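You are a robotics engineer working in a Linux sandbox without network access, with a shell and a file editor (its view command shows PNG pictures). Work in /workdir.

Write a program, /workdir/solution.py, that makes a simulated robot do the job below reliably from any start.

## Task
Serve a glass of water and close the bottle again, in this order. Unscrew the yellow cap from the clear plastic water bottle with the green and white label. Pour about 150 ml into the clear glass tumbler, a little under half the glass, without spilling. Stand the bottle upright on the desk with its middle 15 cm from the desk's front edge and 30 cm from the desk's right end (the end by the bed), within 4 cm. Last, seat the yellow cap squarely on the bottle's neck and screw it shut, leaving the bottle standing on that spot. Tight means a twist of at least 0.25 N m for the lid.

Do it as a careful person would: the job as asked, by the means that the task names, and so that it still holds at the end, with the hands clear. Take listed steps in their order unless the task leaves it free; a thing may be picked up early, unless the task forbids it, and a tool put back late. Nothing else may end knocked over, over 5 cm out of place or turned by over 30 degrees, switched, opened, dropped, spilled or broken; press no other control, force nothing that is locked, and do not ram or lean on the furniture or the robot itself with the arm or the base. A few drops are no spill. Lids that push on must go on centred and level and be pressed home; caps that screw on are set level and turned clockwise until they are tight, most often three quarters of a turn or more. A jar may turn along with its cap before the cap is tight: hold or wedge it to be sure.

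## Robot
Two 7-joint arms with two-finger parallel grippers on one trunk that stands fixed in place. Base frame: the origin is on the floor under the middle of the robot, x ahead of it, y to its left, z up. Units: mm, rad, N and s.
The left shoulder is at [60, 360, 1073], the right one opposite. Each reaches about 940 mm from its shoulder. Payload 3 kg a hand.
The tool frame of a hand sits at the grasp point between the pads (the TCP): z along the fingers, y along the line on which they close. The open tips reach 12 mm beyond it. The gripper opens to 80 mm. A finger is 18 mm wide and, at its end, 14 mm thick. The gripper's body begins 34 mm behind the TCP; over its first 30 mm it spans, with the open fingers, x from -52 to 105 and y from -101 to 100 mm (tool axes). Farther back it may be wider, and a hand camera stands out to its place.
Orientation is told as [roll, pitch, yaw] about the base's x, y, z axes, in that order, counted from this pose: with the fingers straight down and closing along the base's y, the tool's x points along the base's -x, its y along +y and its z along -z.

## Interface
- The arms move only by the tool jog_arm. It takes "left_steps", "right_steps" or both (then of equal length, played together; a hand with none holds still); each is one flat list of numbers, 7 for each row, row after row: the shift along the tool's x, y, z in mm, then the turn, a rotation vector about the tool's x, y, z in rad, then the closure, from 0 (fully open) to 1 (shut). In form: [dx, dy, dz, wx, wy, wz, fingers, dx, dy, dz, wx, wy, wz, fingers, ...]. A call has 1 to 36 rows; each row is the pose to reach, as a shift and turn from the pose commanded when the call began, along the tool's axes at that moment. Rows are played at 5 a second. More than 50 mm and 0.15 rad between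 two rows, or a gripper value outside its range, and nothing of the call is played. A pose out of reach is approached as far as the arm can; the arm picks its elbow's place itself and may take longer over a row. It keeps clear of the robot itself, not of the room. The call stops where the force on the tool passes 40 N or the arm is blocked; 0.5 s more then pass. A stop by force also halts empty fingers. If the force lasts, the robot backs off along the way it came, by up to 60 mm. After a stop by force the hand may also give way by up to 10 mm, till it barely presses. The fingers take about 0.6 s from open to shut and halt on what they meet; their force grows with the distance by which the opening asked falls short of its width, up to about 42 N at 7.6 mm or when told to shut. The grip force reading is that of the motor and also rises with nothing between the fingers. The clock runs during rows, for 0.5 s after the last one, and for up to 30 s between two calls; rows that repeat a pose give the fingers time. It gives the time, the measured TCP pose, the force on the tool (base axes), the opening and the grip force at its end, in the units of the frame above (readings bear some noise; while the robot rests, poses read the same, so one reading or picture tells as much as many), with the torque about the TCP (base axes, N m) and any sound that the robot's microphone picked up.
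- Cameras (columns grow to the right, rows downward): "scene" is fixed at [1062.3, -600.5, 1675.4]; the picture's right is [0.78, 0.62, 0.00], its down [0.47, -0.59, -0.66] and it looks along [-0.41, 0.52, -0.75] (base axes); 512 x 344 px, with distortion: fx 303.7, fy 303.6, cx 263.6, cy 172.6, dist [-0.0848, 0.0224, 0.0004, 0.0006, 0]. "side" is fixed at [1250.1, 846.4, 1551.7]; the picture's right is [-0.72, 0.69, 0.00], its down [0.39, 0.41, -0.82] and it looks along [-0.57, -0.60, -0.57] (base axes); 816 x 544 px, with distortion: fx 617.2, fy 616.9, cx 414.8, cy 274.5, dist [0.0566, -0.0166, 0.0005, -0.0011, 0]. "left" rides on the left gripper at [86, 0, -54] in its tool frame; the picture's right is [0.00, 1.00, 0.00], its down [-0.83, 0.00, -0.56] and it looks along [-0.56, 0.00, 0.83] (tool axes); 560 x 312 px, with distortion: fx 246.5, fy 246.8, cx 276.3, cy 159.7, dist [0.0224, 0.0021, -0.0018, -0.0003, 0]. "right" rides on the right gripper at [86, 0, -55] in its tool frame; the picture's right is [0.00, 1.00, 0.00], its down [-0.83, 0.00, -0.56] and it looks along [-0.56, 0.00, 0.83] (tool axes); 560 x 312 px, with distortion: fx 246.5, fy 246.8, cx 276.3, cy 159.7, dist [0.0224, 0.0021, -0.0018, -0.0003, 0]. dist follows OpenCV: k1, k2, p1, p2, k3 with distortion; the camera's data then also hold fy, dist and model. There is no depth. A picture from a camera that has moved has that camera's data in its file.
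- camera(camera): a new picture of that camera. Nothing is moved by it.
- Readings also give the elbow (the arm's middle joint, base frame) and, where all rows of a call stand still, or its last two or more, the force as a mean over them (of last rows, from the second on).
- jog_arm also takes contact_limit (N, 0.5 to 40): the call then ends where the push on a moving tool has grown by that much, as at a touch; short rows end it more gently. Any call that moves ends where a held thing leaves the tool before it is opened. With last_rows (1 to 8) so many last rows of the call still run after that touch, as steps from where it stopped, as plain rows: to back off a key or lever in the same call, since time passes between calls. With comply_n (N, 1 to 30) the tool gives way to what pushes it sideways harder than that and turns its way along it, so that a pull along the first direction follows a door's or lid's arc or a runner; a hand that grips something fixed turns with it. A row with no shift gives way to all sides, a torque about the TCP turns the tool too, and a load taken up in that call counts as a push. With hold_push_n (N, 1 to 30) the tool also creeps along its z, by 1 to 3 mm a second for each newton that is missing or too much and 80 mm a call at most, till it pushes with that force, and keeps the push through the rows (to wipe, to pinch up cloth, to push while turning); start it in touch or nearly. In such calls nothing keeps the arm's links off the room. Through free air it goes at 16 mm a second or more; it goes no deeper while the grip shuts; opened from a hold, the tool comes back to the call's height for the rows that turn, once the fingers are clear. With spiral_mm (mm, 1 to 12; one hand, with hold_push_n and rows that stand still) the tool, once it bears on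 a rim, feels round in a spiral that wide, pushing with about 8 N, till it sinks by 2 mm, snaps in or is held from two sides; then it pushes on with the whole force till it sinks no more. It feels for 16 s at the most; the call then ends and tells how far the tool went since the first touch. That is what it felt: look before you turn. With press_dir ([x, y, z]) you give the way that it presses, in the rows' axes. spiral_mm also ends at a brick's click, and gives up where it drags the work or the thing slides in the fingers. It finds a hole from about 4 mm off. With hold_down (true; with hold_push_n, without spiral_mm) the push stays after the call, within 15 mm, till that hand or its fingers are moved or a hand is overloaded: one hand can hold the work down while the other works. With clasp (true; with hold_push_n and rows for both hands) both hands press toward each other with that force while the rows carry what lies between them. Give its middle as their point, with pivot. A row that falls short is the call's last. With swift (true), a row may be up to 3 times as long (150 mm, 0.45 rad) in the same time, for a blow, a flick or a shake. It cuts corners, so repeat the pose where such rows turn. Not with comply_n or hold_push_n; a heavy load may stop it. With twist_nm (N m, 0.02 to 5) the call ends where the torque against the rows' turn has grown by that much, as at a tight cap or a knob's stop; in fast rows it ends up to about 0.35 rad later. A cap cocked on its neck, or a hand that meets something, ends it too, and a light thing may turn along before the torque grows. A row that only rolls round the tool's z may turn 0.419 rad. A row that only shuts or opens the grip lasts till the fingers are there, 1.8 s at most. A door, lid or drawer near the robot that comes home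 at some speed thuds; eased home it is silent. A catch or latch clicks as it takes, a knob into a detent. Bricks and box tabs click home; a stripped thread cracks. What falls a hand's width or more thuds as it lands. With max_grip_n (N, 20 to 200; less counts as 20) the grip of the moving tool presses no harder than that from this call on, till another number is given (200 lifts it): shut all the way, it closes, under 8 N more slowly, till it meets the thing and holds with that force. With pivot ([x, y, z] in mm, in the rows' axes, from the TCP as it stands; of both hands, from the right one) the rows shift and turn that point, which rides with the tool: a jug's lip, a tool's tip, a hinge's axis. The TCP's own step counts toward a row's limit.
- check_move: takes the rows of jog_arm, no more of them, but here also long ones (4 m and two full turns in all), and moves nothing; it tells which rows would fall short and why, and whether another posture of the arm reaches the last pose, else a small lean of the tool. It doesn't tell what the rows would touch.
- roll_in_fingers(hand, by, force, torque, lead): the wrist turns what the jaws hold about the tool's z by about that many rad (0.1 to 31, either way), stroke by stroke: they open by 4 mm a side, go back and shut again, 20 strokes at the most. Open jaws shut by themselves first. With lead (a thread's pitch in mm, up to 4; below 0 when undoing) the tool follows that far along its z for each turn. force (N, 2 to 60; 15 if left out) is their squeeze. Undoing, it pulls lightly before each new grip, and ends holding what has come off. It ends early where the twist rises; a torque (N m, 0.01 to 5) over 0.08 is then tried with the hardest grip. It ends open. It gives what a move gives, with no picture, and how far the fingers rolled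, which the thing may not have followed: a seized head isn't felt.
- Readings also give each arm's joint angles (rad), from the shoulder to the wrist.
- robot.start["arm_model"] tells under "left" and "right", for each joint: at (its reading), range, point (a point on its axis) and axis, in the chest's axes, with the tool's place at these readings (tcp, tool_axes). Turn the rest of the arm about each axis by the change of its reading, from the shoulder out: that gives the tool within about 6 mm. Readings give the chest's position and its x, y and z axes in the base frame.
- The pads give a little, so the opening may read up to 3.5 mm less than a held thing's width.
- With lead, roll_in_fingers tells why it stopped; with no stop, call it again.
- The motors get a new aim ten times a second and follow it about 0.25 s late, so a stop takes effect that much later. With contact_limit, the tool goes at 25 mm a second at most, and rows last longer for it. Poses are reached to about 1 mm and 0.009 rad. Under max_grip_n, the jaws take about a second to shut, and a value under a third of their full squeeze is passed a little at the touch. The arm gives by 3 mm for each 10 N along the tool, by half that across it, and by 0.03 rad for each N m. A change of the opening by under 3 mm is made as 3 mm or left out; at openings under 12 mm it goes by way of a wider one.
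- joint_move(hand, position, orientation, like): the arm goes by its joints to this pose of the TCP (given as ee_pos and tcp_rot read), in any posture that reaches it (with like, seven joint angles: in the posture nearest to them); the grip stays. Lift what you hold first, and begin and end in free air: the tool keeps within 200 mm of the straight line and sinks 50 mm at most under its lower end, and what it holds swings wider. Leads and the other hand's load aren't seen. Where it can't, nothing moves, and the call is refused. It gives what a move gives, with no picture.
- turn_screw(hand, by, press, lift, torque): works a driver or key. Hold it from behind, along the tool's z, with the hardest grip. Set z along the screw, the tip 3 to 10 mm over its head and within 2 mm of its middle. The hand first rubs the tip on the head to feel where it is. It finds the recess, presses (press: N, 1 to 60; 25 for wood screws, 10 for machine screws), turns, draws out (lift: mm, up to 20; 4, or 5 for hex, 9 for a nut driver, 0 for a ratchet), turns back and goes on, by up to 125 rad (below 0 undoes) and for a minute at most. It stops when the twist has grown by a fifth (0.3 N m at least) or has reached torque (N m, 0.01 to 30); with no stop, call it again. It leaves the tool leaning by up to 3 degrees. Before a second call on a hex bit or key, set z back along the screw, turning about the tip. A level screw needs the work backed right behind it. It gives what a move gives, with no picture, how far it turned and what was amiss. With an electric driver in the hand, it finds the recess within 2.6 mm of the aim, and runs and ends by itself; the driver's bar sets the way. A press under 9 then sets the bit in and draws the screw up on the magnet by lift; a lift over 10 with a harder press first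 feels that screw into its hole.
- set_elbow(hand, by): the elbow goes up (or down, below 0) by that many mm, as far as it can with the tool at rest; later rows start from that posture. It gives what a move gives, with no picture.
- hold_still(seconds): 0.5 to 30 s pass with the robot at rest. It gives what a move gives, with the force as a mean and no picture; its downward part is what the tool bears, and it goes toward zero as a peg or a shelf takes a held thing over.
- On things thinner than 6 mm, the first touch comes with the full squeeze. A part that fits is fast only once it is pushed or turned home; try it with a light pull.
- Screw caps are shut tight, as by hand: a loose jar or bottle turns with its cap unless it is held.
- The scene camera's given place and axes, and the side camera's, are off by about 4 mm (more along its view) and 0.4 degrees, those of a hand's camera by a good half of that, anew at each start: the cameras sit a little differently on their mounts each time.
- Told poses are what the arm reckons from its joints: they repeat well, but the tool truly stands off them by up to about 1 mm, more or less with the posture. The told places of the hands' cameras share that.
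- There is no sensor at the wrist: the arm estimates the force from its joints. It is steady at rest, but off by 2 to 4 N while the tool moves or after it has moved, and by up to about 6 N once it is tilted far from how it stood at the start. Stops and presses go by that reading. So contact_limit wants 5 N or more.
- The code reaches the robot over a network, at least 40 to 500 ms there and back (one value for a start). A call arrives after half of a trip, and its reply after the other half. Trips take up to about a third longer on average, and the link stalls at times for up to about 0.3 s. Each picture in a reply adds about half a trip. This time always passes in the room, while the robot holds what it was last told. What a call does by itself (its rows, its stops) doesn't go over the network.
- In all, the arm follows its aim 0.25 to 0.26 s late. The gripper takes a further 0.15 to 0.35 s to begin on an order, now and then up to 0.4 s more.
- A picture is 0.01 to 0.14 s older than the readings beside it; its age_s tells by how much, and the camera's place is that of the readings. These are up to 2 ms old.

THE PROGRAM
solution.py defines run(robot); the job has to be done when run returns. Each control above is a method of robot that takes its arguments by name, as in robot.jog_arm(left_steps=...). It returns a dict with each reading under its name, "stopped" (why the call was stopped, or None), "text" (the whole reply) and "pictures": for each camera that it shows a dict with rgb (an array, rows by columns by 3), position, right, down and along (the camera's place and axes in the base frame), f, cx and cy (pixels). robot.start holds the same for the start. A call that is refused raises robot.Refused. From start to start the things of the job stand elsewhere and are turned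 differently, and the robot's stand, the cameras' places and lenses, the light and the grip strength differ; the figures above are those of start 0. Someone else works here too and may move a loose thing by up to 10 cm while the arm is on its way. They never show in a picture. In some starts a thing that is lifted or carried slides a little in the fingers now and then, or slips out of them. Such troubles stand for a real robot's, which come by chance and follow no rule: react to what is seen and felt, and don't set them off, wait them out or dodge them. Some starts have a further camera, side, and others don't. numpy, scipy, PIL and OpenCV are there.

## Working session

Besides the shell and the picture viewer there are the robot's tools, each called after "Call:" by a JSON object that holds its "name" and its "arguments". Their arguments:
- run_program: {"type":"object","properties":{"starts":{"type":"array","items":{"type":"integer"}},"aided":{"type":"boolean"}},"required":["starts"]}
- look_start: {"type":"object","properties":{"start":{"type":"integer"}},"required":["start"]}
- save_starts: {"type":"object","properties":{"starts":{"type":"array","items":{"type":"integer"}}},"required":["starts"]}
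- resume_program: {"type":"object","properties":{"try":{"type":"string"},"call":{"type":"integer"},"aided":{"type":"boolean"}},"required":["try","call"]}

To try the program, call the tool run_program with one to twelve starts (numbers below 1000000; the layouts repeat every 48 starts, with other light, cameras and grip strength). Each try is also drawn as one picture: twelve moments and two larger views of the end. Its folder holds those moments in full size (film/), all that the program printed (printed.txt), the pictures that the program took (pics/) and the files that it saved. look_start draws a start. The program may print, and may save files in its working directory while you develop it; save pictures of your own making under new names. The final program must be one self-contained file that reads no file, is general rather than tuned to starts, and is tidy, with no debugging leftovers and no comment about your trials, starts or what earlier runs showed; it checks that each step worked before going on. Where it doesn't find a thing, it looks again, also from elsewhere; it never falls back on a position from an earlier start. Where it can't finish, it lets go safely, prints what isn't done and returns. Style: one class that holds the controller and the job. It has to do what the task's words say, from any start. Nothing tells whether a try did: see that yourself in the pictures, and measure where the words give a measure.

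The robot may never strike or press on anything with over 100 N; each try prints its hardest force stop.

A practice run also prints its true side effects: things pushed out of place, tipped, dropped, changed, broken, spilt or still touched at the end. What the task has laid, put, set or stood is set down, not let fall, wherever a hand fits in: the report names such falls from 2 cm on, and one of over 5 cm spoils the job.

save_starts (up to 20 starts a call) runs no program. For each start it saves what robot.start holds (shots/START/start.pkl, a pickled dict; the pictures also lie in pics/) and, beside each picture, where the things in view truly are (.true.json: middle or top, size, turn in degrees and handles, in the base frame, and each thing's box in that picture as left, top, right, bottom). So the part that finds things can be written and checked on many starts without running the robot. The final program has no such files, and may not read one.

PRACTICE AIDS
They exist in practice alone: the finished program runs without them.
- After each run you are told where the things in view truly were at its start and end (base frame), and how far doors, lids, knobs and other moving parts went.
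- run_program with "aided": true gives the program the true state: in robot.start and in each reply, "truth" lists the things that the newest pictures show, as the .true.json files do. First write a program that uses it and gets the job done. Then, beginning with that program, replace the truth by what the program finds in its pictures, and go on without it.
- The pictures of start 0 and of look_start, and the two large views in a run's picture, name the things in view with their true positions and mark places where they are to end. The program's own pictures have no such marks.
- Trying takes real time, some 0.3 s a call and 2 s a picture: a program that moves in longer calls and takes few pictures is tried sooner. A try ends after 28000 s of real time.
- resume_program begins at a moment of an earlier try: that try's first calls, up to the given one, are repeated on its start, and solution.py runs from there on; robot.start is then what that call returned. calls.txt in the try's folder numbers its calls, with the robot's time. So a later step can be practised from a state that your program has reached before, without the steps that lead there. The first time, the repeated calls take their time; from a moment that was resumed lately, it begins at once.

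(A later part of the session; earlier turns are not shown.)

```bash
cd /workdir && cat src/f_job.py
```

```text
    # ---------------------------------------------------------------- finding things

    def go_right(self, position, yaws, lean=0.0):
        """Brings the right hand to a place, with the first of these yaws that leaves it room. Tells if it could."""
        room, ways, _ = self.right_ways([(position, yaw, lean) for yaw in yaws])
        best = np.argmax(np.minimum(room, 10) - 0.1 * np.arange(len(yaws)))
        if room[best] > 0:
            self.travel(RIGHT, *ways[best], speed=240, turn_speed=0.7)
        return room[best] > 0

    def park_right(self):
        if not self.go_right(self.shoulder[RIGHT] + [540, -20, 20], [0.9, 0.0, 1.8], 0.25):
            raise RuntimeError("the right hand finds no free way")

    def go_to_view(self, place, height, elevation, distance, **wishes):
        """Brings the right camera to where it sees a point. Tells if it could."""
        way = self.plan_view(self.at_height(place, height), elevation, distance, **wishes)
        if way is not None:
            self.travel(RIGHT, *way, speed=240, turn_speed=0.7)
        return way is not None

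    def look_down(self, hand, view):
        self.travel(hand, (np.array(view[:3], float), self.from_above(view[3])), speed=240, turn_speed=0.7)
        return self.picture(hand)

    def desk_places(self, step):
        return self.grid(self.corner + [155.0, 620.0], [145, 610], step)

    def find_corner(self):
        for view in CORNER_VIEWS:
            corner, clearness = self.see_corner(self.look_down(RIGHT, view))
            if clearness > 0.7:
                self.corner = corner - EDGE_SHADE
                return
        raise RuntimeError("the desk's corner is not to be seen")

    def find_bottle(self, pictures):
        """Adds pictures from the left hand to these till one of them shows the bottle's cap."""
        for view in DESK_VIEWS[LEFT]:
            pictures.append(self.look_down(LEFT, view))
            place, clearness = max((self.see_cap(picture, self.desk_places(3.0), RING_BOTTOM, CAP_TOP)
                                    for picture in pictures), key=lambda result: result[1])
            if clearness > 0.55:
                self.bottle = place
                self.travel(LEFT, (self.shoulder[LEFT] + [440, 60, 127], self.from_above(0)), speed=240)
                return
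        raise RuntimeError("the bottle is not to be seen")

    def find_glass(self, pictures=()):
        """Looks at the glass's likeliest place from several sides, till two looks agree. Tells if they did."""
        places = self.desk_places(2.0)
        places = places[np.linalg.norm(places - self.bottle, axis=1) > 60]
        if pictures:
            self.glass = self.see_glass(pictures, places)[0]
        finds, cameras = [], []
        for elevation, distance in ((0.95, 290), (0.95, 290), (1.1, 290), (0.85, 260), (1.1, 360), (0.95, 290)):
            if not self.go_to_view(self.glass, 50, elevation, distance, unlike=cameras):
                continue
            picture = self.picture(RIGHT)
            cameras.append(picture["position"])
            place, clearness = self.see_glass([picture], self.grid(self.glass, 10, 2.0))
            rival, rival_clearness = self.see_glass([picture], places)
            if rival_clearness > max(clearness + 0.15, 0.55):
                finds, place, clearness = [], rival, rival_clearness
            if clearness > 0.42:
                finds.append((place, clearness))
                self.glass = np.average([find[0] for find in finds], 0, [find[1] ** 2 for find in finds])
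            if len(finds) > 1 and sum(find[1] for find in finds) > 1.15:
                return True
        return False

    def survey(self):
        pictures = [self.look_down(RIGHT, DESK_VIEWS[RIGHT][0])]
        self.find_corner()
        self.find_bottle(pictures)
        further_views = list(DESK_VIEWS[RIGHT][1:])
        while not self.find_glass(pictures):
            if not further_views:
                raise RuntimeError("the glass is not to be seen")
            *position, yaw = further_views.pop(0)
            self.go_right(np.array(position, float), [yaw])
            pictures = [self.picture(RIGHT)]

    def stand_by(self, postures):
        """Takes the right hand out of the way of the left arm in these postures, to where it sees the glass."""
        if not self.go_to_view(self.glass, 50, 0.95, 290, left_postures=postures):
            self.park_right()

    def glass_stays(self, postures):
        """Whether the empty glass still stands where it stood. If it does not show there, it is sought anew."""
        known = self.glass
        if not self.poured and self.see_glass([self.picture(RIGHT)], self.grid(known, 6, 2.0))[1] < 0.42:
            if not self.find_glass():
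                raise RuntimeError("the glass is no longer to be seen")
            self.stand_by(postures)
        return np.linalg.norm(self.glass - known) < 9

    def sight_bottle(self, reach):
        """Sees from the open left hand where the bottle stands. Tells if it did."""
        step = np.array([2.0, 2.0, 1.5])
        foot, clearness = self.see_label(self.picture(LEFT),
                                         self.grid(self.at_height(self.bottle, 0), [reach, reach, 3], step), step)
        if clearness > 0.55:
            self.bottle = foot[:2]
        return clearness > 0.55

    def sight_held_bottle(self, guess, reach, step):
        """Where the label shows the foot (ahead, left, up) from where the left hand should hold it, and how well."""
        picture = self.picture(LEFT)
        foot, axes = self.held_bottle(*self.pose(LEFT))
        picture.update({name: picture[name] @ axes for name in ("right", "down", "along")},
                       position=(picture["position"] - foot) @ axes + (DESK_Z - self.slide) * UP)
        foot, clearness = self.see_label(picture, self.grid(guess + DESK_Z * UP, reach, step), step)
        return foot - DESK_Z * UP, clearness

    def sight_cap(self, reach):
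        """Looks for the cap on the desk round its last place. Tells if it shows, and if it lies open side up."""
        picture = self.picture(RIGHT)
        places = self.desk_places(3.0)
        places = np.vstack([self.cap, places[np.linalg.norm(places - self.cap, axis=1) < reach]])
        place, clearness = self.see_cap(picture, places, 0, CAP_HEIGHT)
        if clearness < (0.32 if reach < 50 else 0.45):
            return False, False
        self.cap = place
        return True, self.see_hollow(picture, place)

    def find_cap(self):
        """Finds the cap on the desk, starting from its last place. Tells if it lies open side up."""
        last, cameras = self.cap, []
        for offset in (0, 0, 0, -160, 160, -320, 320):
            target = np.clip(last + [0, offset], self.corner + 90, self.corner + [FREE_DEPTH - 90, 900])
            if self.go_to_view(target, 0, 1.1, 330, unlike=cameras):
                cameras.append(self.commanded[RIGHT][0] + self.commanded[RIGHT][1] @ CAMERA_PLACE)
                if self.sight_cap(600)[0] and self.go_to_view(self.cap, 0, 1.0, 200):
                    seen, upturned = self.sight_cap(20)
                    if seen:
                        return upturned
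        raise RuntimeError("the cap is not to be seen")

    def sight_shut_cap(self):
        """The place of the cap on the bottle, how well it shows, and its gap to the ring."""
        picture = self.picture(RIGHT)
        place, clearness = self.see_cap(picture, self.grid(self.bottle, 15, 3.0), RING_BOTTOM, CAP_TOP)
        return place, clearness, self.see_gap(picture, place if clearness > 0.3 else self.bottle)

    def centre_over_cap(self):
        """Looks at the cap on the bottle with the hand turned several ways, which tells how its camera is off."""
        position = self.at_height(self.bottle, (RING_BOTTOM + CAP_TOP) / 2 + LOOK_HEIGHT)
        main_yaw = self.cap_yaws()[0]
        side = 1 if self.right_attitude()[0] > main_yaw else -1
        rows, places = [], []
        for turn in (1.5, 0, -1.5, -0.8, 0.8):
            if self.go_right(position, [main_yaw + side * turn]):
                place, clearness, _ = self.sight_shut_cap()
                if clearness > 0.5:
                    rows.append(np.hstack([np.eye(2), self.pose(RIGHT)[1][:2, :2]]))
                    places.append(place)
            if len(rows) > 1 and np.linalg.cond(np.vstack(rows)) < 3.5:
                fit = np.linalg.lstsq(np.vstack(rows), np.concatenate(places), rcond=None)[0]
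                self.mount_error[RIGHT][:2] += fit[2:]
                return fit[:2]
        raise RuntimeError("the cap on the bottle is not to be seen")

    # ---------------------------------------------------------------- handling the bottle

    def take_bottle(self):
        for _ in range(4):
            room, self.heading, first, last = self.plan_grasp(self.choose_side())
            if room < -4:
                raise RuntimeError("the left hand has no room to take the bottle")
            high, behind, _ = self.approach_poses(self.bottle, self.heading)
            postures = np.array([(self.joints(LEFT) + first) / 2, first, (first + last) / 2, last])
            self.stand_by(postures)
            self.swing(LEFT, high, first)
            if not self.glass_stays(postures):
                continue
            self.travel(LEFT, behind)
            expected = self.bottle
            seen = self.sight_bottle(120)
            if seen and np.linalg.norm(self.bottle - expected) < 16:
                self.close_in(55)
                return
            self.travel(LEFT, high)
            if not seen:
                self.park_right()
                self.swing(LEFT, (np.array(DESK_VIEWS[LEFT][0][:3], float), self.from_above(0)), self.start_joints)
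                self.find_bottle([])
        raise RuntimeError("the bottle is not where it was seen")

    def close_in(self, distance):
        """Brings the open left hand round the standing bottle from so far behind it, looking as it nears, and grips."""
        for short, reach in ((distance, 50), (min(distance, 14), 14), (0, 0)):
            position, axes = self.upright_pose(self.bottle, self.heading)
            self.travel(LEFT, (position - np.append(short * self.way(self.heading), 0), axes), speed=60)
            if reach and not (self.sight_bottle(reach) or self.sight_bottle(2 * reach)):
                raise RuntimeError("the bottle does not stand before the left hand")
        self.grip(LEFT, 1.0, BOTTLE_GRIP_N)
        self.holding = self.holds_bottle()
        if not self.holding:
            raise RuntimeError("the left hand missed the bottle")
        self.first_hold = self.sight_held_bottle(np.array([6.0, 0, 0]), [8, 6, 4], np.full(3, 1.5))[0]

    def check_hold(self):
        """Sees how far the bottle has sunk in the fingers. Tells if it is still held well."""
        foot, clearness = self.sight_held_bottle(self.first_hold, [0, 3, 13], np.array([0.01, 1.5, 1.0]))
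        if clearness < 0.4 or not self.holds_bottle():
            return False
        self.slide = max(self.first_hold[2] - foot[2], 0.0)
        if not self.tilt:  # the hanging bottle is in the middle of the fingers, whatever the camera says
            self.mount_error[LEFT][1] += 0.7 * foot[1]
            self.first_hold[1] = 0.3 * foot[1]
        return self.slide < (9 if self.tilt else 4.5)

    def set_down(self):
        """Lowers the upright bottle till it stands."""
        foot, axes = self.held_bottle(*self.commanded[LEFT])
        self.bottle, self.heading = foot[:2], self.bearing(axes[:, 0])
        if foot[2] > DESK_Z + LOW_LIFT + 5:
            self.move(LEFT, self.upright_pose(self.bottle, self.heading, LOW_LIFT), speed=45)
        for _ in range(2):
            self.move(LEFT, self.upright_pose(self.bottle, self.heading, -6), speed=15, contact_limit=5)
            if self.held_bottle(*self.pose(LEFT))[0][2] < DESK_Z + 3:
                break

    def release_bottle(self):
        self.grip(LEFT, 0.0)
        self.holding, self.slide = False, 0.0

    def regrip(self):
        """Stands the bottle where it is, lets it settle by itself, and takes it afresh."""
        self.set_down()
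        self.release_bottle()
        position, axes = self.upright_pose(self.bottle, self.heading)
        distances = np.array([55.0, 40, 25, 10, 0])
        backs = np.append(self.way(self.heading), 0) * distances[:, None]
        room = self.rate(LEFT, self.joints(LEFT), np.repeat((position - backs)[:, None], 2, 1),
                         np.broadcast_to(axes, (len(distances), 2, 3, 3)))[0]
        best = np.argmax(np.minimum(room, 6) + distances / 100)
        self.shift(LEFT, -backs[best], speed=45)
        self.close_in(distances[best])

    def walk(self, positions, axes):
        """Takes the bottle along a path in short steps, feeling after each if the fingers still have it."""
        run = np.append(0, np.cumsum(np.linalg.norm(np.diff(positions, axis=0), axis=1) + 1e-3))
        stops = np.linspace(0, run[-1], 1 + int(np.ceil(run[-1] / CARRY_STEP)))
        poses = zip(np.stack([np.interp(stops, run, column) for column in positions.T], -1),
                    Slerp(run, Rotation.from_matrix(axes))(stops).as_matrix())
        for pose in poses:
            opening = self.opening(LEFT)
            if self.move(LEFT, pose, speed=52, turn_speed=0.3) or self.opening(LEFT) < opening - 3.2:
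                return False
        return True

    def carry(self, place, heading):
        """Carries the bottle to over a place. If it slips on the way, it is stood and taken afresh."""
        for _ in range(6):
            positions, axes, postures = self.plan_route(place, heading)
            self.stand_by(postures[::3])
            if not self.glass_stays(postures[::3]):
                return False
            if self.walk(positions, axes) and self.check_hold():
                self.bottle, self.heading = place, heading
                return True
            self.regrip()
        raise RuntimeError("the bottle keeps slipping")

    def bring_to(self, planner):
        """Carries the bottle to the place that a planner picks, and picks anew if the glass was moved meanwhile."""
        for _ in range(3):
            room, place, heading, _ = planner()
            if room < -2:
                raise RuntimeError("there is no room to stand the bottle")
            if self.carry(place, heading):
                return
        raise RuntimeError("the glass keeps being moved")

    def tip(self, tilt, speed, turn_speed):
        """Tips the bottle towards the glass, or back. Returns why it was stopped, or None."""
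        positions, axes, _ = self.pour_poses(self.pour_plan, np.linspace(self.tilt, tilt, 40))
        stopped = None if self.tilt else self.move(LEFT, (positions[0], axes[0]), speed=45)
        stopped = stopped or self.glide(LEFT, positions, axes, speed, turn_speed)
        self.tilt = np.arccos(min(self.held_bottle(*self.pose(LEFT))[1][2, 2], 1)) if stopped else tilt
        return stopped

    # ---------------------------------------------------------------- handling the cap

    def unscrew(self, place):
        """Turns the cap off the neck, which is at this place, and lifts it."""
        self.closure[RIGHT] = 0.35
        if not self.go_right(self.at_height(place, CAP_HOLD_HEIGHT + 20), self.cap_yaws()):
            raise RuntimeError("the right hand finds no way to the cap")
        for _ in range(4):
            if self.move(RIGHT, (self.at_height(place, CAP_HOLD_HEIGHT), self.from_above(self.right_attitude()[0])),
                         speed=25, contact_limit=8) and self.pose(RIGHT)[0][2] > DESK_Z + CAP_HOLD_HEIGHT + 7:
                self.shift(RIGHT, 10 * UP, speed=25)
                continue
            self.roll(-9.0, 1.5, -THREAD_PITCH)
            if self.holds_cap():
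                self.grip(RIGHT, 1.0, CAP_GRIP_N)
            stopped = self.shift(RIGHT, 24 * UP, speed=25, contact_limit=10)
            if self.see_gap(self.picture(RIGHT), place) > SEATED_GAP + 2 and not (stopped and self.holds_cap()):
                self.cap = place
                return
            self.grip(RIGHT, 0.35)
        raise RuntimeError("the cap does not come off")

    def carry_cap(self, goal, yaws, lean=0.0):
        """Carries the cap to a point. Tells if it is still held; if not, notes where it was lost."""
        stopped = self.glide(RIGHT, *self.plan_cap_route(goal, yaws, lean), 170, 0.7)
        if stopped or not self.holds_cap():
            self.cap = self.pose(RIGHT)[0][:2]
        return not stopped and self.holds_cap()

    def put_cap_down(self, place):
        own_yaw, lean = self.right_attitude()
        lean = lean if abs(lean) > 0.2 else 0.0
        yaws = sorted([-0.6, 0.2, 1.0, 1.8, 2.6], key=lambda yaw: abs(yaw - own_yaw))
        if self.carry_cap(self.at_height(place, self.pinch_height(lean) + 11), yaws, lean):
            self.shift(RIGHT, -15 * UP, speed=15, contact_limit=5)
            self.cap = place
        elif self.holds_cap():
            return
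        self.grip(RIGHT, 0.3)
        self.shift(RIGHT, -(LOOK_HEIGHT - CAP_HEIGHT / 2) * self.commanded[RIGHT][1][:, 2], speed=70)

    def pick_cap(self, leans):
        """Takes the cap from the desk, leaning the hand as little as there is room for. Tells if there was room."""
        self.closure[RIGHT] = 0.3
        plan = self.plan_pick(leans)
        if plan is None:
            return False
        way, yaw, lean = plan
        self.travel(RIGHT, *way, speed=240, turn_speed=0.7)
        if self.sight_cap(14)[0] or lean:
            position, axes = self.at_height(self.cap, self.pinch_height(lean)), self.from_above(yaw, lean)
            self.travel(RIGHT, (position - 17 * axes[:, 2], axes), speed=60)
            self.move(RIGHT, (position, axes), speed=25, contact_limit=8)
            self.grip(RIGHT, 1.0, CAP_GRIP_N)
            if not self.holds_cap():
                self.grip(RIGHT, 0.3)
                self.shift(RIGHT, -35 * axes[:, 2], speed=70)
        return True

    def turn_cap_over(self):
        """Rolls the upturned cap onto its edge with one swing of the hand, and on over it with a second one."""
        yaw = self.plan_flip()
        before, after = (self.from_above(yaw, lean) for lean in FLIP_LEANS)
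        self.closure[RIGHT] = 0.3
        self.go_right(self.at_height(self.cap, 54), [yaw], FLIP_LEANS[0])
        self.sight_cap(14)
        low, high = self.at_height(self.cap, self.pinch_height(FLIP_LEANS[0])), self.at_height(self.cap, 34)
        for _ in range(2):
            self.move(RIGHT, (low, before), speed=25, contact_limit=8)
            self.grip(RIGHT, 1.0, CAP_GRIP_N)
            self.move(RIGHT, (high, before), (high, after), speed=60)
            self.move(RIGHT, (low - 4 * UP, after), speed=12, contact_limit=5)
            self.grip(RIGHT, 0.5)
            self.move(RIGHT, (low + 4 * UP, after), (low + 4 * UP, before), speed=60)
        self.shift(RIGHT, 45 * UP, speed=70)

    def lay_cap_aside(self):
        """Gets the cap to lie open side down where the right hand can take it while the bottle is on its spot."""
        for _ in range(8):
            rest = self.plan_cap_rest()
            if self.holds_cap():
                self.put_cap_down(rest)
                if self.holds_cap():
                    continue
            self.closure[RIGHT] = 0.3
            seen, upturned = self.sight_cap(14)
            if not seen or upturned:
                upturned = self.find_cap()
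            if np.linalg.norm(self.cap - rest) < 30:
                if not upturned:
                    return
                self.turn_cap_over()
            elif not self.pick_cap((0.0, -0.5, 0.35, -0.9)):
                cap = self.cap
                self.bring_to(lambda: self.plan_free_spot(lambda places: np.linalg.norm(places - cap, axis=1) > 270))
                self.set_down()
        raise RuntimeError("the cap cannot be got ready")

    def seat_cap(self):
        """Brings the held cap to the neck and sets it on the thread. Tells if it sits there."""
        height = (RING_BOTTOM + RING_TOP) / 2 + LOOK_HEIGHT
        if not self.carry_cap(self.at_height(self.bottle, height + 4), self.cap_yaws()):
            return False
        place, axes = self.bottle, self.commanded[RIGHT][1]
        for _ in range(2):
            seen, clearness = self.see_ring(self.picture(RIGHT), place)
            place = seen if clearness > 0.2 else place
            self.move(RIGHT, (self.at_height(place, height - 4), axes), speed=30)
        for spiral in (0, 6, 10):
            if not self.holds_cap():
                break
            if spiral:
                self.shift(RIGHT, 0 * UP, hold_push_n=6, spiral_mm=spiral)
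                self.commanded[RIGHT] = self.pose(RIGHT)
            else:
                self.move(RIGHT, (self.at_height(place, CAP_HOLD_HEIGHT), axes), speed=12, contact_limit=5)
            if self.holds_cap() and self.see_gap(self.picture(RIGHT), self.pose(RIGHT)[0][:2]) < SEATED_GAP:
                return True
        self.cap = self.bottle
        self.move(RIGHT, (np.append(self.pose(RIGHT)[0][:2], DESK_Z + height), axes), speed=25)
        return False

    def tighten(self):
        """Screws the seated cap shut. Tells if it is; if not, it is off the neck again."""
        tight = False
        for _ in range(3):
            tight = "torque asked" in self.roll(12.0, TIGHT_NM, THREAD_PITCH)
            if tight:
                break
        self.grip(RIGHT, 0.3)
        self.shift(RIGHT, 34 * UP, speed=60)
        place, clearness, gap = self.sight_shut_cap()
        if tight and gap < SHUT_GAP:
            return True
        self.cap = self.bottle
        if gap < SEATED_GAP + 2 or clearness > 0.45:
            self.unscrew(place)
        return False

    # ---------------------------------------------------------------- the job

    def open_bottle(self):
        def suits(places):
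            return self.cap_in_reach(places, 8) & (np.linalg.norm(places - self.corner - SPOT_FROM_CORNER, axis=1) > 80)

        self.take_bottle()
        if (np.linalg.norm(self.plan_free_spot(suits)[1] - self.bottle) > 1
                or self.gap_to_glass(self.arm_balls(LEFT, self.joints(LEFT))) < 5):
            self.bring_to(lambda: self.plan_free_spot(suits))
            self.set_down()
        self.closure[RIGHT] = 0.35
        self.unscrew(self.centre_over_cap())
        self.lay_cap_aside()

    def meter(self):
        """Tips the bottle on in small steps, watching the water rise, till enough of it will have flowed.

        For many onsets of the flow it reckons what would have flowed, and goes by the one that fits the pictures.
        """
        first = self.picture(RIGHT)
        dry_wall, first_level, before, time = self.far_wall(first, first), self.level, self.poured, self.state["t"]
        onsets = self.tilt + np.arange(0, 0.75, 0.001)
        flowed, misfit, best = np.zeros(len(onsets)), np.zeros(len(onsets)), 0
        for _ in range(60):
            aim = onsets[best] + min(flowed[best] + 60, POUR_ML + 15 - before) / ML_PER_RAD
            step, opening = np.clip(aim - self.tilt, -0.01, 0.035), self.opening(LEFT)
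            stopped = self.play(LEFT, *self.pour_poses(self.pour_plan, self.tilt + step * np.array([0.5, 1]))[:2])
            self.tilt += step
            wall = self.far_wall(self.picture(RIGHT), first)
            self.level = self.water_level(wall, dry_wall, first_level, self.level)
            dry = LEVELS > (self.level + 7 if self.level else 0)
            dry_wall[dry] += 0.7 * (wall - dry_wall)[dry]
            flowed += (np.maximum(ML_PER_RAD * (self.tilt - 0.4 * step - onsets) - flowed, 0)
                       * (1 - np.exp((time - self.state["t"]) / FLOW_LAG)))
            misfit = 0.7 * misfit + np.minimum(np.abs(before + flowed - self.volume(self.level)), 25)
            best, time = np.argmin(misfit), self.state["t"]
            flow = max(ML_PER_RAD * (self.tilt - onsets[best]) - flowed[best], 0) / FLOW_LAG
            self.poured = before + flowed[best] + (0.8 * flow if flowed[best] else 0)
            if stopped or self.opening(LEFT) < opening - 3.2 or self.poured > POUR_ML - 4:
                break
            if self.tilt > LAST_TILT or (self.tilt > np.pi / 2 and not self.level):
                raise RuntimeError("not enough water shows in the glass")

    def pour(self):
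        for _ in range(5):
            if not self.poured and not self.find_glass():
                raise RuntimeError("the glass is no longer to be seen")
            room, self.pour_plan, postures = self.plan_pour(self.joints(LEFT))
            if room < -2:
                raise RuntimeError("there is no room to tip the bottle over the glass")
            start = self.held_bottle(*self.pour_poses(self.pour_plan, np.zeros(1))[:2])[0][0, :2]
            if not self.carry(start, self.pour_plan[0]):
                continue
            self.stand_by(postures[::2])
            if not self.glass_stays(postures[::2]):
                continue
            if not any(self.go_to_view(self.glass, 50, elevation, 240, left_postures=postures[::2])
                       for elevation in (0.45, 0.65)):
                raise RuntimeError("there is no place from which to watch the water")
            if not self.tip(FIRST_TILT, 90, 0.3) and self.check_hold():
                self.meter()
            self.tip(0.0, 120, 0.5)
            if not self.check_hold():
                self.regrip()
            if self.poured > POUR_ML - 15:
                return
        raise RuntimeError("the bottle keeps slipping")

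    def stand_on_spot(self):
        self.bring_to(lambda: self.plan_final_spot(self.joints(LEFT)))
        self.regrip()

    def on_spot(self):
        return np.linalg.norm(self.bottle - self.corner - SPOT_FROM_CORNER) < SPOT_LEEWAY + 7

    def close_bottle(self):
        for _ in range(5):
            if not self.on_spot():
                self.stand_on_spot()
            if self.pick_cap((0.0,)) and self.holds_cap() and self.seat_cap() and self.tighten():
                return
            self.lay_cap_aside()
        raise RuntimeError("the cap does not go on")

    def clear_left(self):
        if self.tilt:
            self.tip(0.0, 120, 0.5)
        if self.holding and self.steps_done < len(STEPS):
            self.set_down()
        if self.heading is not None:
            self.release_bottle()
            self.travel(LEFT, *self.plan_retreat(), speed=90)

    def clear_right(self):
        if self.holds_cap() and self.closure[RIGHT] == 1:
            self.put_cap_down(self.plan_cap_rest())
        if self.steps_done == len(STEPS) and self.sight_shut_cap()[2] > SHUT_GAP:
            print("The shut bottle no longer shows on its spot.")
        if self.glass is not None:
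            self.park_right()

    def serve(self):
        try:
            self.survey()
            for step in (self.open_bottle, self.pour, self.stand_on_spot, self.close_bottle):
                step()
                self.steps_done += 1
        except (RuntimeError, self.robot.Refused) as trouble:
            print(f"Gave up: {trouble}. Not done: {', '.join(STEPS[self.steps_done:])}.")
        for clear in (self.clear_left, self.clear_right):
            try:
                clear()
            except (RuntimeError, self.robot.Refused) as trouble:
                print(f"A hand is not clear: {trouble}.")


def run(robot):
    WaterServer(robot).serve()
```

```bash
cd /workdir && cat src/e_see.py
```

```text
    # ---------------------------------------------------------------- seeing

    @staticmethod
    def project(picture, points):
        """The pixels (column, row) at which these points appear."""
        offsets = points - picture["position"]
        depth = np.maximum(offsets @ picture["along"], 1.0)
        x, y = np.clip(offsets @ picture["right"] / depth, -3, 3), np.clip(offsets @ picture["down"] / depth, -3, 3)
        k1, k2, p1, p2, k3 = picture.get("dist", np.zeros(5))
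        r2 = x * x + y * y
        gain = 1 + r2 * (k1 + r2 * (k2 + r2 * k3))
        x, y = x * gain + 2 * p1 * x * y + p2 * (r2 + 2 * x * x), y * gain + p1 * (r2 + 2 * y * y) + 2 * p2 * x * y
        return np.stack([picture["cx"] + picture["f"] * x, picture["cy"] + picture.get("fy", picture["f"]) * y], -1)

    @staticmethod
    def sample(image, pixels):
        """An image's values at these pixels; 0 outside of it."""
        flat = pixels.reshape(-1, 2).astype(np.float32)
        grid = np.concatenate([flat, np.zeros((-len(flat) % 1024, 2), np.float32)]).reshape(-1, 1024, 2)
        values = cv2.remap(image, grid, None, cv2.INTER_LINEAR, borderMode=cv2.BORDER_CONSTANT)
        return values.reshape((-1,) + image.shape[2:])[:len(flat)].reshape(pixels.shape[:-1] + image.shape[2:])

    @staticmethod
    def log_colours(picture, blur=0.7, dark=25):
        return np.log(cv2.GaussianBlur(picture["rgb"].astype(np.float32), (0, 0), blur) + dark)

    @staticmethod
    def grid(centre, reach, step):
        spans = [np.arange(-int(r / s), int(r / s) + 1) * s for r, s in np.broadcast(reach, step + 0 * centre)]
        return centre + np.stack(np.meshgrid(*spans, indexing="ij"), -1).reshape(-1, len(centre))

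    def search(self, score, candidates, step, peaks=1):
        """Refines the best few of these candidates, which lie a step apart. Returns the winner and its score."""
        values = np.concatenate([score(part) for part in np.array_split(candidates, 1 + len(candidates) // 4000)])
        found = []
        for _ in range(peaks):
            best = candidates[np.argmax(values)]
            values = np.where((np.abs(candidates - best) < 3.5 * step).all(1), -np.inf, values)
            for fine in (step / 2, step / 5, step / 15):
                near = self.grid(best, 2.1 * fine, fine)
                scores = score(near)
                best = near[np.argmax(scores)]
            found.append((best, scores.max()))
        return max(found, key=lambda result: result[1])

    def across(self, image, curves, offsets):
        """An image's values on curves (pixels), and so many pixels to their outer side. Outside of it: nan."""
        normals = np.gradient(curves, axis=1)[..., ::-1] * [-1, 1]
        normals /= np.maximum(np.linalg.norm(normals, axis=-1, keepdims=True), 1e-6)
        inside = ((curves > 2) & (curves < np.array(image.shape[1::-1]) - 3)).all(-1)
        return [np.where(inside, self.sample(image, curves + np.reshape(offset, (-1, 1, 1)) * normals), np.nan)
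                for offset in offsets]

    def arcs(self, picture, places, radius, heights, degrees):
        """Level arcs round these places, as pixels. Their angles count from the side that faces the camera."""
        facing = self.bearing(picture["position"][:2] - places)[:, None]
        return self.project(picture, self.at_height(places[:, None] + radius * self.way(facing + np.radians(degrees)),
                                                    heights))

    def pixels_per_mm(self, picture, places, height):
        return picture["f"] / np.maximum((self.at_height(places, height) - picture["position"]) @ picture["along"], 40)

    def see_corner(self, picture):
        """The desk's front right corner, where its warm and light colours end, and how clear it is (0 to 1)."""
        red, _, blue = np.moveaxis(self.log_colours(picture, dark=10), -1, 0)
        warm = np.clip((red - blue - np.percentile(red - blue, 15) - 0.12) / 0.15, 0, 1)
        desk = warm * np.clip((red - np.percentile(red[warm > 0.9], 75) + 1.15) / 0.3, 0, 1)
        along = np.arange(15, 200, 8.0)
        edges = np.concatenate([along[:, None] * [1, 0], along[:, None] * [0, 1]])
        inward = np.repeat([[0, 1], [1, 0]], len(along), 0)

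        def score(corners):
            return sum(np.sign(depth) * self.sample(desk, self.project(
                picture, self.at_height(corners[:, None] + edges + depth * inward, 0))).mean(1)
                for depth in (-16, -4, 4, 16)) / 2

        return self.search(score, self.grid(np.array([650.0, -480.0]), 220, 6.0), 6.0)

    def see_glass(self, pictures, places):
        """The one of these places (2 mm apart) at which the glass's dark lines show best, and how well (0 to 1)."""
        lines = ((GLASS_RIM, GLASS_HEIGHT, np.linspace(0, 360, 49), 2.4, 0.74),
                 (GLASS_FOOT, 0, np.linspace(-50, 50, 11), 3.4, 0.19),
                 (WELL_RADII[0] + 1.5, WELL_FLOOR - 1.5, np.linspace(135, 225, 9), 2.4, 0.07))
        results = []
        for picture in pictures:
            red = self.log_colours(picture, 0.3, 15)[..., 0]

            def score(places):
                total = 0
                for radius, height, degrees, width, weight in lines:
                    width = np.hypot(1.5, width * self.pixels_per_mm(picture, places, height))
                    inner, on, outer = self.across(red, self.arcs(picture, places, radius, height, degrees),
                                                   (-width, 0, width))
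                    dip = (np.clip(inner - on, -0.15, 0.15) + np.clip(outer - on, -0.15, 0.15)) / 0.3
                    total = total + weight * np.nan_to_num(np.maximum(dip, -0.5)).mean(1)
                return total

            results.append(self.search(score, places, 2.0, peaks=6))
        return max(results, key=lambda result: result[1])

    def yellowness(self, picture, low, high):
        """From 0 to 1 as a pixel's colour goes from low to high on a scale where cloth is 0.1 and the cap 1.2."""
        red, green, blue = np.moveaxis(self.log_colours(picture, dark=6), -1, 0)
        share = np.minimum((green - blue - 1.5 * (red - green) - low) / (high - low), (red - green - 0.02) / 0.1)
        return cv2.GaussianBlur(np.clip(share, 0, 1), (0, 0), 0.7)

    def fit_round(self, picture, place, radius, heights, degrees, score):
        """Shifts and scales a curve round a place till it scores best. Returns the new place and the score."""
        def scaled(fits):
            curves = self.arcs(picture, fits[:, :2], radius, heights, degrees)
            middles = self.project(picture, self.at_height(fits[:, None, :2], np.mean(heights)))
            return score(middles + (curves - middles) * (1 + fits[:, 2, None, None] / radius))

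        step = np.array([0.6, 0.6, 0.3])
        fit, value = self.search(scaled, self.grid(np.append(place, 0), [5, 5, 1.3], step), step)
        return fit[:2], value

    def see_cap(self, picture, places, bottom, top):
        """The one of these places (3 mm apart) where a level cap between these heights shows best, and how well."""
        yellow, colours = self.yellowness(picture, 0.3, 1.0), self.log_colours(picture)
        degrees = np.linspace(-180, 180, 49)
        heights = np.interp(np.abs(degrees), [65, 95], [bottom + 0.3, top - 0.3])

        def contrast(curves, width):
            inner, outer = self.across(yellow, curves, (-width, width))
            return np.nan_to_num(inner - outer).mean(1)

        def rough(places):
            return contrast(self.arcs(picture, places, CAP_RADIUS, heights, degrees),
                            np.maximum(2.6, 2.2 * self.pixels_per_mm(picture, places, top)))

        def fine(curves):
            sides = [self.across(channel, curves, (-1, 1)) for channel in cv2.split(colours)]
            edges = np.linalg.norm([inner - outer for inner, outer in sides], axis=0)
            return 0.5 * contrast(curves, 1.5) + np.nan_to_num(np.tanh(edges / 0.4)).mean(1)

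        place, clearness = self.search(rough, places, 3.0, peaks=4)
        return self.fit_round(picture, place, CAP_RADIUS, heights, degrees, fine)[0], clearness

    def see_hollow(self, picture, place):
        """Whether the cap on the desk lies open side up: then its rim is lighter than what lies just inside it."""
        red = self.log_colours(picture, 0.5, 10)[..., 0]
        rim, inside = (self.sample(red, self.arcs(picture, place[None], CAP_RADIUS - inset, CAP_HEIGHT,
                                                  np.arange(0, 360, 15))) for inset in (1.2, 4.3))
        return np.median(rim - inside) > 0.15

    def see_ring(self, picture, guess):
        """The place of the open bottle's neck, by the near half of its yellow ring, and how well it shows."""
        yellow = self.yellowness(picture, 0.05, 0.8)
        shape = CAP_RADIUS - 0.8, (RING_BOTTOM + RING_TOP) / 2, np.linspace(-100, 100, 41)
        width = 2.6 * self.pixels_per_mm(picture, guess, RING_TOP)

        def ridge(curves):
            inner, on, outer = self.across(yellow, curves, (-width, 0, width))
            return np.nan_to_num(on - np.maximum(inner, outer)).mean(1)

        place = self.search(lambda places: ridge(self.arcs(picture, places, *shape)), self.grid(guess, 16, 1.0), 1.0)[0]
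        return self.fit_round(picture, place, *shape, ridge)

    def see_gap(self, picture, place):
        """How much of the bare neck shows above its yellow ring, up to the cap."""
        heights = np.arange(RING_BOTTOM - 9, RING_BOTTOM + 25, 0.25)
        curves = self.arcs(picture, np.tile(place, (len(heights), 1)), CAP_RADIUS - 0.5, heights[:, None],
                           np.linspace(-35, 35, 15))
        yellow = np.median(self.sample(self.yellowness(picture, 0.25, 0.7), curves), 1)
        ring = np.argmax(yellow[:72] > 0.6)
        return 0.25 * (1 - yellow[ring + 4:ring + 60]).sum() if yellow[ring] > 0.6 else np.inf

    def see_label(self, picture, feet, step):
        """The one of these points at which the bottle's foot is, by its label's green lower edge, and how surely."""
        red, green, blue = np.moveaxis(self.log_colours(picture, dark=10), -1, 0)
        band = np.clip((green - np.maximum(red, blue) - 0.06) / 0.35, 0, 1)

        def score(feet, margin):
            towards = picture["position"][:2] - feet[:, :2]
            visible = np.arccos(LABEL_RADIUS / np.maximum(np.linalg.norm(towards, axis=1), 1.2 * LABEL_RADIUS))

            def greenness(shares, inset, heights):
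                around = self.way(self.bearing(towards)[:, None] + visible[:, None] * shares)
                points = self.at_height(feet[:, None, :2] + (LABEL_RADIUS - inset) * around,
                                        feet[:, 2:] - DESK_Z + LABEL_BOTTOM + np.reshape(heights, (-1, 1, 1)))
                return self.sample(band, self.project(picture, points)).max(0).mean(1)

            front, ends, heights = np.linspace(-0.9, 0.9, 21), np.array([-1, 1]), (2, 10, 14)
            return (greenness(front, 0, margin) - greenness(front, 0, -margin)
                    + greenness(ends, margin, heights) - greenness(ends, -margin, heights)) / 2

        foot, clearness = self.search(lambda feet: score(feet, 1.6), feet, step, peaks=3)
        return self.search(lambda feet: score(feet, 0.7), self.grid(foot, 2.1 * step, step / 4), step / 4)[0], clearness

    def far_wall(self, picture, first):
        """The glass's far wall, unrolled: a row for each of LEVELS, as bright as it would be in the first picture."""
        around = self.way(self.bearing(self.glass - picture["position"][:2]) + np.radians(np.linspace(-50, 50, 41)))
        radii = np.interp(LEVELS, [WELL_FLOOR, GLASS_HEIGHT], WELL_RADII)
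        points = self.at_height(self.glass + radii[:, None, None] * around, LEVELS[:, None])
        colours = self.log_colours(picture)
        gain = np.median((colours - self.log_colours(first))[::4, ::4], axis=(0, 1))
        return self.sample(colours, self.project(picture, points)) - gain

    @staticmethod
    def water_level(wall, dry_wall, first_level, last_level):
        """How high the water stands: up to there the far wall looks otherwise than it did when it was dry."""
        changed = np.clip((np.linalg.norm(wall - dry_wall, axis=-1) - 0.11) / 0.06, -1, 1).mean(1)
        wet = np.cumsum(changed * (LEVELS > max(first_level, WELL_FLOOR - 3))) / 2
        wet[(LEVELS < last_level - 3) | (LEVELS > max(last_level, WELL_FLOOR) + 18)] = -np.inf
        return LEVELS[np.argmax(wet)] - 1 if wet.max() > 1 else first_level

    @staticmethod
    def volume(level):
        """The millilitres in the glass at this level."""
        low, high = WELL_RADII[0], np.interp(level, [WELL_FLOOR, GLASS_HEIGHT], WELL_RADII)
        return np.pi * max(level - WELL_FLOOR, 0) * (low * low + low * high + high * high) / 3000
```

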